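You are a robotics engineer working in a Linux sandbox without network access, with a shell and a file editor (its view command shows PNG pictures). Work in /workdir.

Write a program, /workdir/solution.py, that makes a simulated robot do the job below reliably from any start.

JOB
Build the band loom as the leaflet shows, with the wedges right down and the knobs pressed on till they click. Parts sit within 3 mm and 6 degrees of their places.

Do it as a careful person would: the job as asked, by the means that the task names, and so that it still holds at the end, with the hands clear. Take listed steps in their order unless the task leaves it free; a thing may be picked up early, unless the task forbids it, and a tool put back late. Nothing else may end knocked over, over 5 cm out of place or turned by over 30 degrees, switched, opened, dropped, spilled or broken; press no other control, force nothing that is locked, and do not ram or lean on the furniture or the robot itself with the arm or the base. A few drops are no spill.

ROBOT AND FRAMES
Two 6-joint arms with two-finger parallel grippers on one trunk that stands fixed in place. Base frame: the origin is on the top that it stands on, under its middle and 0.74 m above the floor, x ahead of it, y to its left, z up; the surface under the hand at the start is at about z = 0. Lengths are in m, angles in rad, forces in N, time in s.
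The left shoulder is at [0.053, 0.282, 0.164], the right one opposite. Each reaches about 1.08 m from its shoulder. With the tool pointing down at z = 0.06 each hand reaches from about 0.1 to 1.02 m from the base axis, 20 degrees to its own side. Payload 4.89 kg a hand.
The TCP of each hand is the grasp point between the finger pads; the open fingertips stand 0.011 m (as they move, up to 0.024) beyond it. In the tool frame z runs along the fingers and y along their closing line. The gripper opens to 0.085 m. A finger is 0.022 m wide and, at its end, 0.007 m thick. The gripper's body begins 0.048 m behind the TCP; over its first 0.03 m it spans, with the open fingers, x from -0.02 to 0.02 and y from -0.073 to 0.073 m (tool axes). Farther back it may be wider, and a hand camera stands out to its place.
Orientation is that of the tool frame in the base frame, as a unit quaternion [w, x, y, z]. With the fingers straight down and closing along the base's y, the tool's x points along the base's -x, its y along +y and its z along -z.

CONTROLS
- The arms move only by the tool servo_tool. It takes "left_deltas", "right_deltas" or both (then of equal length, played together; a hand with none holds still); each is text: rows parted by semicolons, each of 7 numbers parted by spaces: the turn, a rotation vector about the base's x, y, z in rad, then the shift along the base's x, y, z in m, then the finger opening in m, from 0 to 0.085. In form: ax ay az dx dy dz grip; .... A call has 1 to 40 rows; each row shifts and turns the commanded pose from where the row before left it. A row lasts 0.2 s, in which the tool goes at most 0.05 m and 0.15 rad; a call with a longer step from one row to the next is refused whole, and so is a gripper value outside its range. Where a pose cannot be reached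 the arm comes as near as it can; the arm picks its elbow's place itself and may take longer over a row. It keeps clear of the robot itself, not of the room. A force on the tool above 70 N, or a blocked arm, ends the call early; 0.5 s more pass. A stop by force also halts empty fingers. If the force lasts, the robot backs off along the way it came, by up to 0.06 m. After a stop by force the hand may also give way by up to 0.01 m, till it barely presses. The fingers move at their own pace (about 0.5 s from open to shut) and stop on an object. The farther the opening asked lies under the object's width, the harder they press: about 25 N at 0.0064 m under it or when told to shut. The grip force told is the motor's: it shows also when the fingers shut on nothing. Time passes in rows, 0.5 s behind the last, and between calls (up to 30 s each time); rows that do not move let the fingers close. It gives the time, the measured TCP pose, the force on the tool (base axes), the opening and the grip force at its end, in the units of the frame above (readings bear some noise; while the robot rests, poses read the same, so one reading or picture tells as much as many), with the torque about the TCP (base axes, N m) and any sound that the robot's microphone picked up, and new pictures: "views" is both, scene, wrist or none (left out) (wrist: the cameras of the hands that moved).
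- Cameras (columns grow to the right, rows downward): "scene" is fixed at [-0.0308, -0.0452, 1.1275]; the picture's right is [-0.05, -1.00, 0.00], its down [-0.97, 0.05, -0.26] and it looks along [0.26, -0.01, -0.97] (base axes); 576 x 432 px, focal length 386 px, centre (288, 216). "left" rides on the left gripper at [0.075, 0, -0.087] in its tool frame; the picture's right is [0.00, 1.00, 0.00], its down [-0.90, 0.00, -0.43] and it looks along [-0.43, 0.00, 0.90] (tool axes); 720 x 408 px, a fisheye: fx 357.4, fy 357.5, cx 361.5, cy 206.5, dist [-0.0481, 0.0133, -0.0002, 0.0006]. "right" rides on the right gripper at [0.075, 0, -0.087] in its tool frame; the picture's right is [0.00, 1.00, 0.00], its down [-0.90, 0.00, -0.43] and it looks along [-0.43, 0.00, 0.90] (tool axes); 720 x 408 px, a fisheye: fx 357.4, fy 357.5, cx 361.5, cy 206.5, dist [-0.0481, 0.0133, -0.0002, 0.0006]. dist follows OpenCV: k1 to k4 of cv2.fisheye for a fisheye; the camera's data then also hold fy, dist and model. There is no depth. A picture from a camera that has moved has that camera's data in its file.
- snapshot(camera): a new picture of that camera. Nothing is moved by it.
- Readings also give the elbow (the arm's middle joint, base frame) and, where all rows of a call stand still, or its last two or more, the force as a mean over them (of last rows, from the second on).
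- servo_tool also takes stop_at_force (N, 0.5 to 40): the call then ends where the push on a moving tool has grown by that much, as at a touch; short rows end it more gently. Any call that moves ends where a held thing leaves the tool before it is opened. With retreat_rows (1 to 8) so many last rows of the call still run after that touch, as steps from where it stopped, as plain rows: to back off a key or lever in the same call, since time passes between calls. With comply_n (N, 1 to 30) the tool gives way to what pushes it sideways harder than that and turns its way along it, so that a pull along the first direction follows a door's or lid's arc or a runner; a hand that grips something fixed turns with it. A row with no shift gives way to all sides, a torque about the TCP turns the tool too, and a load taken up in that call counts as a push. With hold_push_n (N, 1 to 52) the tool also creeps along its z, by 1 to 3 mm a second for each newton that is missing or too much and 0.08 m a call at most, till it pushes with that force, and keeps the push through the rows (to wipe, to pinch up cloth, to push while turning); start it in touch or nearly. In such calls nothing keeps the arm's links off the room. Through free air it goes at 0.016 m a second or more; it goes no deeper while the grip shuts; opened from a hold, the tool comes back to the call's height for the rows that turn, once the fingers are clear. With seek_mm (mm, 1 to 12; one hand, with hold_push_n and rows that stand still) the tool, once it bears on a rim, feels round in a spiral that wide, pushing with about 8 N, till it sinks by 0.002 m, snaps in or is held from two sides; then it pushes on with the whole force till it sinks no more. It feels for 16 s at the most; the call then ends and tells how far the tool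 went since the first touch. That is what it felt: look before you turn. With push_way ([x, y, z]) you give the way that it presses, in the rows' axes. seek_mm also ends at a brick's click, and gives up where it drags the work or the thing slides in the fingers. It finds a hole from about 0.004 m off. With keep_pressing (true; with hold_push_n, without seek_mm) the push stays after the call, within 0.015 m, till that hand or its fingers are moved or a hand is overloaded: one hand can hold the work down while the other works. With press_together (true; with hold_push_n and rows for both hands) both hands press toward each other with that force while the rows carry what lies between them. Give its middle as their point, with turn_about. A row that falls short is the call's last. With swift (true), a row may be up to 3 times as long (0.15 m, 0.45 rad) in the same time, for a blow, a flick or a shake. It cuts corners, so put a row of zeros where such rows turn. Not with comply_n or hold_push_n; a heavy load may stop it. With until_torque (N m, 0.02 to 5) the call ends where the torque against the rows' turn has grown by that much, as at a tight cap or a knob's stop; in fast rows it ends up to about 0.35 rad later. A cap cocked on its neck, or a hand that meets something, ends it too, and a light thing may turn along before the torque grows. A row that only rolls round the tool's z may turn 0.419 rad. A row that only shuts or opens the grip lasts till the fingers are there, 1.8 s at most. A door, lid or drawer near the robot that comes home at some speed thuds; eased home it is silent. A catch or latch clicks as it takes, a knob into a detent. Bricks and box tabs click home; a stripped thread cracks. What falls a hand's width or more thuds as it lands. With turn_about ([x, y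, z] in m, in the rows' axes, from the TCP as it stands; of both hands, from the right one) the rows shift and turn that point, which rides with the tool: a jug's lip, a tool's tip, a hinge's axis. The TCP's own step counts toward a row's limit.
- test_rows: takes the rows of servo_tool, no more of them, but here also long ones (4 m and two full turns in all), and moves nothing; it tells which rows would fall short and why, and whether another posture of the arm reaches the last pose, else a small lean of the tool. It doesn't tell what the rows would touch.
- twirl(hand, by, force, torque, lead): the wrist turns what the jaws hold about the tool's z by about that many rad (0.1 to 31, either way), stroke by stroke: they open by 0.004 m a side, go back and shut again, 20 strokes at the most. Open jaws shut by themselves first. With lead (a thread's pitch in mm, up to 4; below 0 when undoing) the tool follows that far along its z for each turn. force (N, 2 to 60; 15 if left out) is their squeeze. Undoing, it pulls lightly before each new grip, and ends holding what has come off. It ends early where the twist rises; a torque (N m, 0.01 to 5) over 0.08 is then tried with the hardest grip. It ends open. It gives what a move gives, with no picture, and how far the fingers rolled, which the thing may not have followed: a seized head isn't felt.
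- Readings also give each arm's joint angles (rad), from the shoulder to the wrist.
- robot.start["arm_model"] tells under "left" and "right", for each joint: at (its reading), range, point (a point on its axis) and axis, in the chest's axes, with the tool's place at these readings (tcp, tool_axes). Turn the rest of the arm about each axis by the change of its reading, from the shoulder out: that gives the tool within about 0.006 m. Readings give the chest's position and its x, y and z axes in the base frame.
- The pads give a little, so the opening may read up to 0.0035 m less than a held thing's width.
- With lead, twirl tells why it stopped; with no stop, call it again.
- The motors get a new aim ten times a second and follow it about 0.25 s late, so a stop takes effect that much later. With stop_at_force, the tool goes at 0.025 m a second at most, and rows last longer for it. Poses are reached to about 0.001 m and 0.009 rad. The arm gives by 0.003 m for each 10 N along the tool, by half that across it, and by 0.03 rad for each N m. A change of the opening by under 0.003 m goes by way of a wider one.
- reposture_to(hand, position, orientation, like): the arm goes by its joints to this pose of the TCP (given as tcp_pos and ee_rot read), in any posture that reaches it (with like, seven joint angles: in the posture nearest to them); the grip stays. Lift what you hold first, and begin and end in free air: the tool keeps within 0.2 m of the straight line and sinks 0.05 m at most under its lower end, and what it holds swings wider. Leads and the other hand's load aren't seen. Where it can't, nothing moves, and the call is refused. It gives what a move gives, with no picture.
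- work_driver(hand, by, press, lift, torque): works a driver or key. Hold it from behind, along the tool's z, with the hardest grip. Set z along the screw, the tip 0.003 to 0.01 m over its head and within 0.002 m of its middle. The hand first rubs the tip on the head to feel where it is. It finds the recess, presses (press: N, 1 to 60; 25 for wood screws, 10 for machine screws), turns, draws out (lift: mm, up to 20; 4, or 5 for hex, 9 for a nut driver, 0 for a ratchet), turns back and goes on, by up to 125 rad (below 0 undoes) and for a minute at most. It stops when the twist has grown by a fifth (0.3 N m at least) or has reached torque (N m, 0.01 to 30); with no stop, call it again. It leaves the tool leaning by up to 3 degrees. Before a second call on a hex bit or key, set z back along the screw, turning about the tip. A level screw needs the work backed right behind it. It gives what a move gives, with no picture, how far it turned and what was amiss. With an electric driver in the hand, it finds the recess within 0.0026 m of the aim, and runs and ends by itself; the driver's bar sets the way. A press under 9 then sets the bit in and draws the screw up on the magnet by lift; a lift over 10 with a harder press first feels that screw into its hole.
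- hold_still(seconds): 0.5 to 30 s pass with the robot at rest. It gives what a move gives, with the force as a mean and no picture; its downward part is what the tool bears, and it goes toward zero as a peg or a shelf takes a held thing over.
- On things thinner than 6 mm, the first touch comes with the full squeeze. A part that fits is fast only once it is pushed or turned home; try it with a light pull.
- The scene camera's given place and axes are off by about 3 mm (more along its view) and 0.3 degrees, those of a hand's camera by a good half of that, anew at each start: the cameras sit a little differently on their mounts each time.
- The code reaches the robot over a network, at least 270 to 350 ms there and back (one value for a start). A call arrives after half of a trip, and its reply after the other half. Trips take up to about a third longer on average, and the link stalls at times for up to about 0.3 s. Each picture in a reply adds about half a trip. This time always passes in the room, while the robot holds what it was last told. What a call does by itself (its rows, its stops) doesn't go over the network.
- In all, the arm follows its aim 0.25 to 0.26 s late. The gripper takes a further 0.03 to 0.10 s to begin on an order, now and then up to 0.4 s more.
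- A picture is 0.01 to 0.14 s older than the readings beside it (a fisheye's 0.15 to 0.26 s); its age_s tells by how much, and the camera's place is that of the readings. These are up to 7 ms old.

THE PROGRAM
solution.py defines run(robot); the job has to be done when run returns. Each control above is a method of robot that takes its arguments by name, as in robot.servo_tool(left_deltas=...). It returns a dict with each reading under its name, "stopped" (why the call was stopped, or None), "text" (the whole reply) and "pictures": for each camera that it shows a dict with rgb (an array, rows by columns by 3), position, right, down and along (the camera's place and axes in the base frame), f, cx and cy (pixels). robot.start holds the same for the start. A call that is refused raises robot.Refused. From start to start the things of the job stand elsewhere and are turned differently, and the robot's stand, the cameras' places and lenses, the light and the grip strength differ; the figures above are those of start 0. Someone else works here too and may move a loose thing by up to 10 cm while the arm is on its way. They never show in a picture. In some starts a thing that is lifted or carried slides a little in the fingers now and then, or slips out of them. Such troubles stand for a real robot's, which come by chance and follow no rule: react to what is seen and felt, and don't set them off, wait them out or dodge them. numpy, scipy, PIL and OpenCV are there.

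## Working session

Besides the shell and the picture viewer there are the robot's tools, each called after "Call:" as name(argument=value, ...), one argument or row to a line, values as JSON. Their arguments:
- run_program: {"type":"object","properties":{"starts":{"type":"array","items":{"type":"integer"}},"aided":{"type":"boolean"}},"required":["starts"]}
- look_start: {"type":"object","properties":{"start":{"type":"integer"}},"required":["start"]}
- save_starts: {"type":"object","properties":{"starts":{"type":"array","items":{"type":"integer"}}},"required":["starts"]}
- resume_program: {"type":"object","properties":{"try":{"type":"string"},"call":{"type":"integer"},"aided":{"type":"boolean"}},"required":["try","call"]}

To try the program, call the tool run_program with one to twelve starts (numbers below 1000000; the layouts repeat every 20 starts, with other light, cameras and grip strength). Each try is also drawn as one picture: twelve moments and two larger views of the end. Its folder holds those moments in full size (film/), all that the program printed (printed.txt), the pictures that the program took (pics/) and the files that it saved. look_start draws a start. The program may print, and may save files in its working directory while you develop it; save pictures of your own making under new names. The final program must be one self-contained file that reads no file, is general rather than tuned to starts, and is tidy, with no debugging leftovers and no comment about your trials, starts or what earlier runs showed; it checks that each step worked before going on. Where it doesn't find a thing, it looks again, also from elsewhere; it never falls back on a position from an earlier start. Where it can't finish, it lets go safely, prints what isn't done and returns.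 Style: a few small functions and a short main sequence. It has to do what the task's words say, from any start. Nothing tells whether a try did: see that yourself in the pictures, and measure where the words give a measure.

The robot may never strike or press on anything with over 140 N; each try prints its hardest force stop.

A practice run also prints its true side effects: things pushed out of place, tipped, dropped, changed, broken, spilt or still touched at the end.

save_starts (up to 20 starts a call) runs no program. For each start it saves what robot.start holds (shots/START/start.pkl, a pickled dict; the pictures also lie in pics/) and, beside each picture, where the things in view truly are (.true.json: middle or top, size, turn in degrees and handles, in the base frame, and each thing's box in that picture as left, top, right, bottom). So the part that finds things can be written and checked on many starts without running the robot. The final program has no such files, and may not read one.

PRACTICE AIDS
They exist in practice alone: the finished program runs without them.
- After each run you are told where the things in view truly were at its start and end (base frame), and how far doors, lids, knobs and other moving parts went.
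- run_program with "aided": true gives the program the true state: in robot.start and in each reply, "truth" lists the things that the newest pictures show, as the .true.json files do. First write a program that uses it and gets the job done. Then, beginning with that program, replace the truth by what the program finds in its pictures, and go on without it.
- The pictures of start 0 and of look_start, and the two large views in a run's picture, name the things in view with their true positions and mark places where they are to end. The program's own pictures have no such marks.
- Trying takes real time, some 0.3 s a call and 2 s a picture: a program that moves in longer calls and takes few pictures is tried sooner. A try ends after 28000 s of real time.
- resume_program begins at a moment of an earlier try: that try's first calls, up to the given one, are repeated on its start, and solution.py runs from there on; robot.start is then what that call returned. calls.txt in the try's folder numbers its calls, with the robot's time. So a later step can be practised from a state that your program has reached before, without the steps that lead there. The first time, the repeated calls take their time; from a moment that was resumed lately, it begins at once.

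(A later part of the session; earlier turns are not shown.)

View /workdir/a.png

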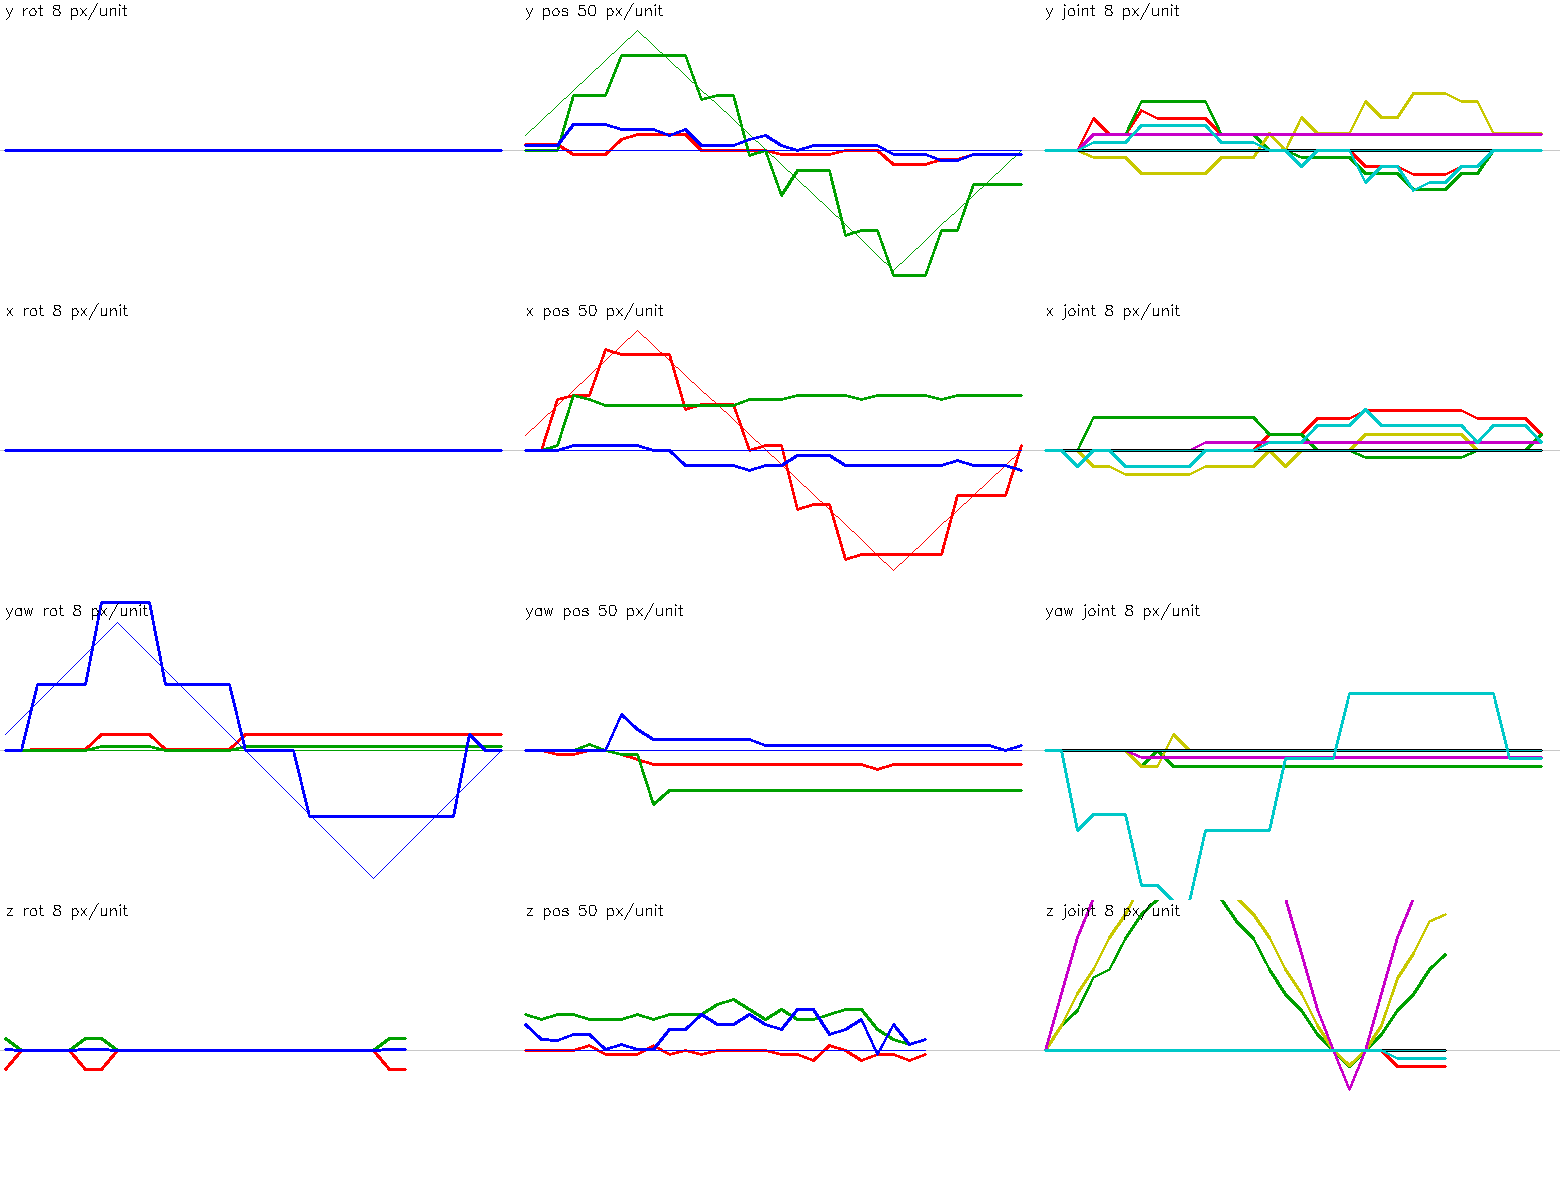

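```bash
cd /workdir && ls src dev runs && wc -l src/*
```

```text
dev:
__pycache__
build.sh
cal0.pkl
data.py
geo.py
hooks.py
lib0.py
lib1.py
mk.sh
mont.py
shots.py
sub.py
t_clear.py
t_col.py
t_dims.py
t_find.py
t_hand.py
t_lay.py
t_leaf.py
t_overlay.py
t_plan.py
t_reach.py
t_wall.py
viz.py

runs:
002_start15
003_start0
004_start0
005_start0
006_start0
007_start0
008_start0
009_start0
010_start0
011_start0
012_start0
013_start0
013_start1
013_start2
013_start3
013_start4
013_start5
013_start6
013_start7
013_start8
013_start9
014_start10
014_start11
014_start12
014_start13
014_start14
014_start15
014_start16
014_start17
014_start18
014_start19
015_start21
015_start22
015_start23
015_start24
015_start25
015_start26
015_start27
015_start29
016_start0
017_start0
018_start0
019_start0
020_start0
021_start40
021_start41
021_start42
021_start43
021_start44
021_start45
021_start46
021_start47
021_start48
021_start54
022_start0

src:
a_geometry.py
b_shapes.py
c_view.py
d_fit.py
e_search.py
f_reach.py
g_plan.py
h_arm.py
i_bench.py
j_job.py
  110 src/a_geometry.py
  135 src/b_shapes.py
   89 src/c_view.py
   95 src/d_fit.py
  131 src/e_search.py
  166 src/f_reach.py
  158 src/g_plan.py
   82 src/h_arm.py
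  205 src/i_bench.py
  287 src/j_job.py
 1458 total
```

```bash
cd /workdir && cat src/a_*.py src/b_*.py src/c_*.py src/d_*.py
```

```text
"""Builds the band loom of the leaflet: sides, wedges, beams, knobs, heddle, shuttle.

The hand cameras find every part by fitting a model of it to their pictures. Each part is then
picked, carried low, looked at again in the hand, set in with a force stop and checked.
Lengths are in m (models in mm), angles in rad unless said otherwise; poses are 4 x 4 matrices.
"""
import itertools
from collections import namedtuple
from functools import cached_property, lru_cache

import cv2
import numpy as np
from scipy.ndimage import maximum_filter1d
from scipy.spatial.transform import Rotation

MM = 0.001
DEG = np.pi / 180
RANDOM = np.random.default_rng(0)
inv = np.linalg.inv
norm = np.linalg.norm


class Trouble(Exception):
    """A step didn't work."""


# ---------------------------------------------------------------- geometry

def poses(numbers):
    """Poses from rows of x, y, z, yaw, pitch, roll."""
    numbers = np.asarray(numbers, float)
    rows = numbers.reshape(-1, 6)
    T = np.tile(np.eye(4), (len(rows), 1, 1))
    T[:, :3, :3] = Rotation.from_euler('ZYX', rows[:, 3:]).as_matrix()
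    T[:, :3, 3] = rows[:, :3]
    return T.reshape(numbers.shape[:-1] + (4, 4))


def pose(x=0, y=0, z=0, yaw=0, pitch=0, roll=0):
    return poses([x, y, z, yaw, pitch, roll])


UP, DOWN = np.array([0, 0, 1.0]), pose(pitch=np.pi)
HALF_TURNS = np.array([pose(), pose(yaw=np.pi)])


def apply(T, points):
    return points @ np.swapaxes(T[..., :3, :3], -1, -2) + T[..., None, :3, 3]


def moved(T, twist):
    """T turned about its own origin by twist[:3] and shifted by twist[3:], in base axes."""
    result = T.copy()
    result[:3, :3] = Rotation.from_rotvec(twist[:3]).as_matrix() @ T[:3, :3]
    result[:3, 3] += twist[3:]
    return result


def twist_between(A, B):
    return np.r_[Rotation.from_matrix(B[:3, :3] @ A[:3, :3].T).as_rotvec(), B[:3, 3] - A[:3, 3]]


def raised(T, height):
    return pose(z=height) @ T


def heading(T):
    return np.arctan2(T[1, 0], T[0, 0])


def wrapped(angle):
    return (angle + np.pi) % (2 * np.pi) - np.pi


def unit(vectors):
    return vectors / np.maximum(norm(vectors, axis=-1, keepdims=True), 1e-12)


def lattice(low, high, step):
    counts = np.ceil(np.subtract(high, low) / step - 1e-6).astype(int) + 1
    axes = [np.linspace(*numbers) for numbers in zip(low, high, counts)]
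    return np.stack(np.meshgrid(*axes, indexing='ij'), -1).reshape(-1, len(axes))


def inside(points, boxes, margin=0.0):
    """For each point, whether it lies in one of the boxes (low and high corners)."""
    points = points[..., None, :]
    return ((points > boxes[:, 0] - margin) & (points < boxes[:, 1] + margin)).all(-1).any(-1)


def crossed(points, eye, slabs):
    """For each point, whether one of the solids (lows and highs along each axis) hides it from the eye."""
    rays = (eye - points)[:, None] + 1e-12
    a, b = (slabs[:, 0] - points[:, None]) / rays, (slabs[:, 1] - points[:, None]) / rays
    enter, leave = np.minimum(a, b).max(-1), np.maximum(a, b).min(-1)
    return ((enter < leave) & (leave > 0) & (enter < 1)).any(-1)


def climb(score, starts, spread, rounds=8, tries=24):
    """Improves each start by random steps that shrink; gives the results, best first."""
    best = np.array(starts, float)
    for shrink in 0.68 ** np.arange(rounds):
        steps = RANDOM.normal(size=(len(best), tries, best.shape[1])) * spread * shrink
        steps[:, 0] = 0
        trial = best[:, None] + steps
        scores = score(trial.reshape(-1, best.shape[1])).reshape(len(best), tries)
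        best = trial[np.arange(len(best)), scores.argmax(1)]
    return best[np.argsort(-scores.max(1))]


# ---------------------------------------------------------------- models of the parts

WOOD, BROWN, RED, BLUE, TEAL, PALE, TABLE = range(7)
OCTAGON = np.array([[1, 0, 0], [0, 1, 0], [0, 0, 1], [0, 0.707, 0.707], [0, 0.707, -0.707]]).T


def block(x0, x1, y0, y1, z0, z1, colour=WOOD, mirror='xy'):
    """A box (mm) together with its mirror images."""
    xs = {(x0, x1), (-x1, -x0)} if 'x' in mirror else {(x0, x1)}
    ys = {(y0, y1), (-y1, -y0)} if 'y' in mirror else {(y0, y1)}
    return [(np.array([x, y, (z0, z1)]).T * MM, colour, False) for x in sorted(xs) for y in sorted(ys)]


def rod(x0, x1, radius, colour=WOOD, z=0):
    """A cylinder (mm) along x."""
    return [(np.array([[x0, -radius, z - radius], [x1, radius, z + radius]]) * MM, colour, True)]


def slabs_of(box, is_round=False):
    """A box's, or the cylinder's in it, extent along the axes of OCTAGON."""
    half = (box[1] - box[0]) / 2
    reach = np.r_[half[0], [0.94 * half[1]] * 4] if is_round else half @ np.abs(OCTAGON)
    return box.mean(0) @ OCTAGON + np.outer([-1, 1], reach)


def box_edges(box, solid):
    """Rows of point, direction, outward normal and radius along those edges that are true corners."""
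    for along, a, b in itertools.product(range(3), (0, 1), (0, 1)):
        u, v, tangent = np.eye(3)[[(along + 1) % 3, (along + 2) % 3, along]]
        length = (box[1] - box[0]) @ tangent
        count = int(np.ceil(length / (4 * MM))) if length > 2 * MM else 0
        start = box[0] * tangent + box[a] * u + box[b] * v
        points = start + np.outer((np.arange(count) + 0.5) / max(count, 1) * length, tangent)
        around = np.array([u + v, u - v, -u + v, -u - v])
        filled = inside(points[:, None] + 0.1 * MM * around, solid)
        for point, quadrants in zip(points, filled):
            if quadrants.sum() % 2:
                yield [*point, *tangent, *unit(-(quadrants @ around)), 0]


def rod_edges(box):
    """The same for a cylinder: its rims, and its outlines as points on the axis with a radius."""
    radius, z = box[1, 1], box[:, 2].mean()
    for x in np.arange(box[0, 0] + 2 * MM, box[1, 0], 4 * MM):
        yield from ([x, 0, z, 1, 0, 0, 0, 0, 0, side * radius] for side in (-1, 1))
    for end, turn in itertools.product((0, 1), np.arange(0, 2 * np.pi, 2 * MM / radius)):
        c, s = np.cos(turn), np.sin(turn)
        yield [box[end, 0], radius * c, z + radius * s, 0, -s, c, 2 * end - 1, c, s, 0]


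class Shape:
    """A part's model: edges to fit, boxes that hide things, and points in and around it."""

    def __init__(self, *pieces, taper=None, footed=False):
        pieces = sum(pieces, [])
        self.boxes = np.array([box for box, _, _ in pieces])
        self.slabs = np.array([slabs_of(box, is_round) for box, _, is_round in pieces])
        edges = [rod_edges(box) if is_round else box_edges(box, self.boxes) for box, _, is_round in pieces]
        self.edges = np.unique(np.round([row for rows in edges for row in rows], 6), axis=0)
        if footed:
            self.edges = self.edges[self.edges[:, 2] > 0]  # shadow blurs the edges on the table
        if taper:
            self.edges[:, 0] *= np.interp(self.edges[:, 2] / MM, *taper)
        self.low, self.high = self.boxes[:, 0].min(0), self.boxes[:, 1].max(0)
        self.middle = (self.low + self.high) / 2
        self.outline = lattice(self.low, self.high, 16 * MM)
        self.outline = self.outline[np.isclose(self.outline[:, 2, None], [self.low[2], self.high[2]]).any(1)]
        self.colour, self.core = pieces[0][1], {}
        for box, colour, is_round in pieces:
            half = (box[1] - box[0]) / 2
            inset = np.minimum(half, 2 * MM + is_round * half * [0, 0.2, 0.2])
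            points = lattice(box[0] + inset, box[1] - inset, 4 * MM)
            self.core[colour] = np.vstack([self.core.get(colour, np.empty((0, 3))), points])
        self.core = {colour: RANDOM.permutation(points)[:90] for colour, points in self.core.items()
                     if colour is not None}
        around = RANDOM.uniform(self.low - 12 * MM, self.high + 12 * MM, (4000, 3))
        self.halo = around[inside(around, self.boxes, 12 * MM) & ~inside(around, self.boxes, 5 * MM)][:160]


BASE = Shape(block(-65, 65, -70, 70, 19, 32, BROWN), block(-52, 52, -62, 62, 0, 19, BROWN),
             block(65, 78, 19, 49, 19, 32, BROWN), block(89, 98, 19, 49, 19, 32, BROWN),
             block(78, 89, 19, 27, 19, 32, BROWN), block(78, 89, 41, 49, 19, 32, BROWN),
             block(98, 101, 22, 46, 21, 30, BROWN), block(-55, 55, -66, -48, 32, 32.4, RED, 'x'), footed=True)
SIDE = Shape(block(-112, 112, -16, 16, 0, 8), block(-112, 112, -7, 7, 8, 17),
             block(-18, 18, -7, 7, 17, 33.5), block(50, 112, -7, 7, 17, 33.5),
             block(-112, 112, -7, 7, 33.5, 40), block(4.5, 58.5, -7, 7, 40, 66),
             block(58.5, 65.5, -7, 7, 40, 48), block(65.5, 85.25, -7, 7, 40, 66),
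             block(85.25, 98.75, -7, 7, 40, 46), block(98.75, 112, -7, 7, 40, 66), footed=True)
WEDGE = Shape(block(-6, 6, -4, 4, 0, 22, RED), block(-9, 9, -4, 4, 22, 78, RED),
              taper=([21.9, 22, 78], [1, 0.97, 1.22]))
BEAM = Shape(rod(-51.5, 51.5, 11.2, PALE), rod(-64, -51.5, 11), rod(51.5, 64, 11), rod(-85.5, -64, 6),
             rod(64, 85.5, 6), rod(85.5, 101, 5, None))
KNOB = Shape(rod(-8, 8, 19, BLUE), rod(-8, 8, 6, BLUE))
HEDDLE = Shape(block(51.5, 63.5, -7, 7, 0, 84), block(-51.5, 51.5, -6, 6, 70, 84),
               block(-51.5, 51.5, -6, 6, 4, 16), block(63.5, 86, -4, 4, 7, 32),
               block(-51.5, 51.5, -1, 1, 16, 70, None))
SHUTTLE = Shape(rod(-59.5, 59.5, 5.9, TEAL, 5.9), rod(-59.5, 59.5, 5.9, TEAL, 21.3),
                block(-59.5, 59.5, -5.8, 5.8, 6, 21, TEAL), block(59.5, 85, -2.6, 2.6, 2.5, 25, BROWN))
RACK = Shape(block(-95, 95, -52.5, -22.5, 0, 28, WOOD, 'x'), block(65.5, 79.5, -22.5, 52.5, 0, 28, WOOD, 'x'),
             footed=True)
CRADLE = Shape(block(65.5, 79.5, -70, 70, 0, 25), block(-65.5, 65.5, 21, 33, 0, 7), footed=True)
NAMES = {BASE: 'base', SIDE: 'side', WEDGE: 'wedge', BEAM: 'beam', KNOB: 'knob', HEDDLE: 'heddle',
         SHUTTLE: 'shuttle', RACK: 'wedge rack', CRADLE: 'beam cradle'}

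# Ways to lie, as z, pitch and roll: those in which a part may be put on the table, and further ones.
UPRIGHT = (0, 0, 0)
STANDS = {BASE: [UPRIGHT], SIDE: [UPRIGHT], WEDGE: [(4 * MM, 0, np.pi / 2)], BEAM: [(11 * MM, 0, 0)],
          KNOB: [(8 * MM, np.pi / 2, 0), (19 * MM, 0, 0)], HEDDLE: [UPRIGHT], SHUTTLE: [UPRIGHT],
          RACK: [UPRIGHT], CRADLE: [UPRIGHT]}
RESTS = {SIDE: [(16 * MM, 0, 98 * DEG)], WEDGE: [(6 * MM, 0, 0)], BEAM: [(20.5 * MM, 0, 0)],
         HEDDLE: [(8 * MM, 0, 0), (7 * MM, 0, np.pi / 2)], SHUTTLE: [(9.5 * MM, 0, 0), (6 * MM, 0, np.pi / 2)]}


def finger_tip(opening):
    """How far the fingertips stand beyond the TCP."""
    return np.interp(opening, [0.02, 0.04, 0.06, 0.085], [0.0242, 0.0225, 0.0189, 0.0111])


def hand_boxes(opening):
    """The gripper in the tool frame: fingers, links and body."""
    half, tip = opening / 2 / MM, finger_tip(opening) / MM
    pieces = (block(-11, 11, half, half + 7, tip - 38, tip) + block(-11, 11, half, half + 13, tip - 40, tip - 7)
              + block(-15, 15, half, half + 32, tip - 60, tip - 42) + block(-20, 20, -70, 70, -88, tip - 62))
    return np.array([box for box, _, _ in pieces])


@lru_cache
def hand_hull(opening):
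    """Points on the whole hand with its camera."""
    rear = block(60, 99, -25, 25, -118, -86, mirror='') + block(-55, 40, -20, 20, -124, -86, mirror='')
    boxes = [box for box, _, _ in rear + block(-38, 38, -38, 38, -170, -100)]
    return np.vstack([lattice(*box, 13 * MM if box[1, 2] > -0.02 else 25 * MM) for box in hand_boxes(opening)]
                     + [lattice(*box, 40 * MM) for box in boxes])


# ---------------------------------------------------------------- pictures

# Hue, its spread (degrees) and the least strength of WOOD, BROWN, RED, BLUE, TEAL and PALE.
HUES = [(-60, 17, 0.09), (-38, 12, 0.08), (-8, 17, 0.3), (142, 20, 0.13), (182, 18, 0.3), (-80, 17, 0.05)]


def sample(image, pixels):
    """The image at any array of (column, row) places; zero outside it."""
    flat = pixels.reshape(-1, 2).astype(np.float32)
    padded = np.pad(flat, ((0, -len(flat) % 1000 + 1000), (0, 0))).reshape(-1, 1000, 2)
    values = cv2.remap(image, padded, None, cv2.INTER_LINEAR)
    return values.reshape(padded.size // 2, -1)[:len(flat)].reshape(pixels.shape[:-1] + image.shape[2:])


def ramp(value, middle, half_width=None):
    return np.clip(0.5 + (value - middle) / (2 * half_width if half_width else middle), 0, 1)


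def camera_pose(picture):
    T = np.eye(4)
    T[:3] = np.column_stack([picture[key] for key in ('right', 'down', 'along', 'position')])
    return T


class View:
    """A hand camera's picture, with where the camera and the fingers were."""

    def __init__(self, picture, tool, opening, correction):
        self.picture, self.tool, self.opening = picture, tool, opening
        self.fingers = np.array([slabs_of(box + np.array([[-1], [1]]) * MM) for box in hand_boxes(opening)])
        self.camera = camera_pose(picture) @ correction
        self.image = cv2.GaussianBlur(np.log(picture['rgb'].astype(np.float32) + 25), (0, 0), 0.6)

    def project(self, points):
        lens = self.picture
        camera = self.camera.astype(points.dtype)
        x, y, z = np.moveaxis((points - camera[:3, 3]) @ camera[:3, :3], -1, 0)
        radius = np.hypot(x, y) + 1e-9
        angle = np.arctan2(radius, z)
        scale = angle * np.polyval(np.r_[lens['dist'][::-1], 1].astype(points.dtype), angle ** 2) / radius
        return np.stack([lens['cx'] + lens['f'] * x * scale, lens['cy'] + lens['fy'] * y * scale], -1)

    def frames(self, pixels, border=3):
        """Whether the pixels lie in the picture and in the lens's circle."""
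        size = np.array(self.image.shape[1::-1])
        within = ((pixels > border) & (pixels < size - 1 - border)).all(-1)
        return within & (norm(pixels - size / 2, axis=-1) < size[0] / 2 - border)

    def sees(self, points, things):
        """Whether the points are in view and hidden neither by the fingers nor by the things."""
        clear = self.frames(self.project(points))
        near = [(T, shape.slabs) for shape, T in things if norm(T[:2, 3] - points[0, :2]) < 0.3]
        for T, slabs in [(self.tool, self.fingers)] + near:
            local = apply(inv(T), np.vstack([points[clear], self.camera[:3, 3]])) @ OCTAGON
            clear[clear] = ~crossed(local[:-1], local[-1], slabs)
        return clear

    @cached_property
    def open_pixels(self):
        """1 where the picture shows something other than the fingers."""
        grid = np.dstack(np.meshgrid(*map(np.arange, self.image.shape[1::-1])))
        mask = self.frames(grid).astype(np.float32)
        for box in hand_boxes(self.opening):
            outline = self.project(apply(self.tool, lattice(box[0] - 2 * MM, box[1] + 2 * MM, 10 * MM)))
            cv2.fillConvexPoly(mask, cv2.convexHull(outline.astype(np.int32)), 0)
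        return mask

    def shows(self, pixels):
        return sample(self.open_pixels, pixels) > 0.99

    @cached_property
    def colours(self):
        """How much each pixel looks like each colour, with the table's grey as the white balance."""
        light = np.log(cv2.GaussianBlur(self.picture['rgb'].astype(np.float32), (0, 0), 0.8) + 10)
        tone = light - light[..., 1:2] * np.float32([1, 0, 1])
        pixels = self.project(lattice((0.12, -0.6, 0), (0.46, 0.6, 0), 5 * MM))
        table = sample(tone, pixels[self.shows(pixels)])
        grey = np.float32([0, 0, 0])
        for tolerance in (0.15, 0.1, 0.05):
            grey = np.median(np.vstack([grey, table[norm((table - grey)[:, ::2], axis=1) < tolerance]]), 0)
        red, bright, blue = np.moveaxis(tone - grey, -1, 0)
        hue, strength = np.arctan2(blue, red) / DEG, np.hypot(red, blue)
        layers = [np.exp(-(((hue - middle + 180) % 360 - 180) / spread) ** 4) * ramp(strength, least)
                  for middle, spread, least in HUES]
        neutral = 1 - ramp(strength, 0.08)
        layers[PALE] = np.maximum(layers[PALE] * ramp(bright, 0, 0.2), neutral * ramp(bright, 0.2, 0.08))
        return np.float32(layers + [neutral * ramp(bright, -1, 0.1)])


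# ---------------------------------------------------------------- fitting a model's edges to pictures

STEP = 0.5  # pixels between the samples across an edge
Fit = namedtuple('Fit', 'pose quality count')


def visible_edges(shape, T, view, others):
    """Points on the shape's edges that the view can see, and the edges' directions."""
    points = apply(T, shape.edges[:, :3])
    tangents, outward = shape.edges[:, 3:6] @ T[:3, :3].T, shape.edges[:, 6:9] @ T[:3, :3].T
    rays = unit(points - view.camera[:3, 3])
    points += shape.edges[:, 9:] * unit(np.cross(tangents, rays))
    seen = view.sees(points + 0.3 * MM * outward, [(shape, T)] + others)
    seen &= np.abs((rays * tangents).sum(1)) < 0.95
    return points[seen], tangents[seen]


def edge_profiles(shape, T, view, others, reach):
    """For each visible edge point: the pixels that it moves across its edge for a twist of the
    shape, and the picture's contrast along that line, up to reach pixels to either side."""
    points, tangents = visible_edges(shape, T, view, others)
    pixels = view.project(points)
    slopes = (view.project(points[:, None] + 1e-5 * np.eye(3)) - pixels[:, None]) / 1e-5
    along = unit(np.einsum('nk,nkp->np', tangents, slopes))
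    across = along[:, ::-1] * [1, -1]
    gain = np.einsum('nkp,np->nk', slopes, across)
    offsets = np.arange(-reach - STEP, reach + 1.5 * STEP, STEP)
    line = pixels[:, None] + offsets[:, None] * across[:, None]
    values = sum(sample(view.image, line + k * along[:, None]) for k in (-1.5, 0, 1.5)) / 3
    contrast = norm(values[:, 2:] - values[:, :-2], axis=-1) * view.frames(line[:, 1:-1], 1)
    return np.hstack([np.cross(points - T[:3, 3], gain), gain]), contrast


def all_profiles(shape, T, views, others, reach):
    found = [edge_profiles(shape, T, view, others, reach) for view in views]
    return np.vstack([rows for rows, _ in found]), np.vstack([contrast for _, contrast in found])


def nearest_edges(contrast, width):
    """The offset (pixels) and weight of the best edge near the middle of each profile."""
    before, here, after = contrast[:, :-2], contrast[:, 1:-1], contrast[:, 2:]
    offsets = (np.arange(here.shape[1]) - (here.shape[1] - 1) / 2) * STEP
    offsets = offsets + STEP * np.clip((after - before) / np.maximum(4 * here - 2 * before - 2 * after, 1e-6), -1, 1)
    weights = ((here >= before) & (here > after)) * here ** 2 / (here ** 2 + 0.05 ** 2)
    best = np.arange(len(here)), (weights * np.exp(-0.5 * (offsets / width) ** 2)).argmax(1)
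    return offsets[best], weights[best]


def solve(rows, offsets, weights, prior, width):
    """Robust least squares: the step that moves the edge points by their offsets and stays near the prior."""
    step = np.zeros(rows.shape[1])
    for _ in range(4):
        weighted = rows.T * weights / (1 + ((offsets - rows @ step) / width) ** 2) ** 2
        step = np.linalg.solve(weighted @ rows + np.eye(len(step)), weighted @ offsets + prior)
    return step


def rough_fit(shape, T, views, others, freedom):
    """Searches the whole range of the freedom for the place where most edges match."""
    reach = 24
    rows, contrast = all_profiles(shape, T, views, others, reach)
    if len(rows) < 10:
        return np.zeros(freedom.shape[1])
    pick = RANDOM.permutation(len(rows))[:400]
    rows, contrast = rows[pick] @ freedom, contrast[pick]
    strength = contrast / (contrast + 0.08)
    strength = cv2.GaussianBlur(strength, (0, 1), 2.5) - cv2.GaussianBlur(strength, (0, 1), 12)

    def score(steps):
        index = np.clip(np.rint((steps @ rows.T + reach) / STEP).astype(int), 0, strength.shape[1] - 1)
        return strength[np.arange(len(rows)), index].mean(1) - 0.002 * (steps ** 2).sum(1)

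    starts = RANDOM.normal(size=(600, freedom.shape[1])) * np.linspace(0, 1.3, 600)[:, None]
    return climb(score, starts[np.argsort(-score(starts))[:10]], 0.4, rounds=7, tries=16)[0]


def fit(shape, T, views, others, freedom):
    """The pose near T that matches the views. The columns of freedom are the twists by which it may be off."""
    step = rough_fit(shape, T, views, others, freedom)
    for width in (2.5, 1.5, 1.0):
        rows, contrast = all_profiles(shape, moved(T, freedom @ step), views, others, 5)
        offsets, weights = nearest_edges(contrast, width)
        change = solve(rows @ freedom, offsets, weights / 4, -step, width)
        step = step + change
    matched = weights * np.exp(-0.5 * ((offsets - rows @ freedom @ change) / 0.7) ** 2)
    return Fit(moved(T, freedom @ step), matched.sum() / (len(matched) + 10), len(matched))


def freedom_of(turns, shifts, axes=np.eye(4), lever=np.zeros(3)):
    """Twists of the given sizes (degrees, mm) about and along the axes, for a shape at the lever from the pivot."""
    twists = np.kron(np.eye(2), axes[:3, :3])
    twists[3:, :3] = np.cross(axes[:3, :3].T, lever).T
    return twists * np.r_[np.multiply(turns, DEG), np.multiply(shifts, MM)]
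```

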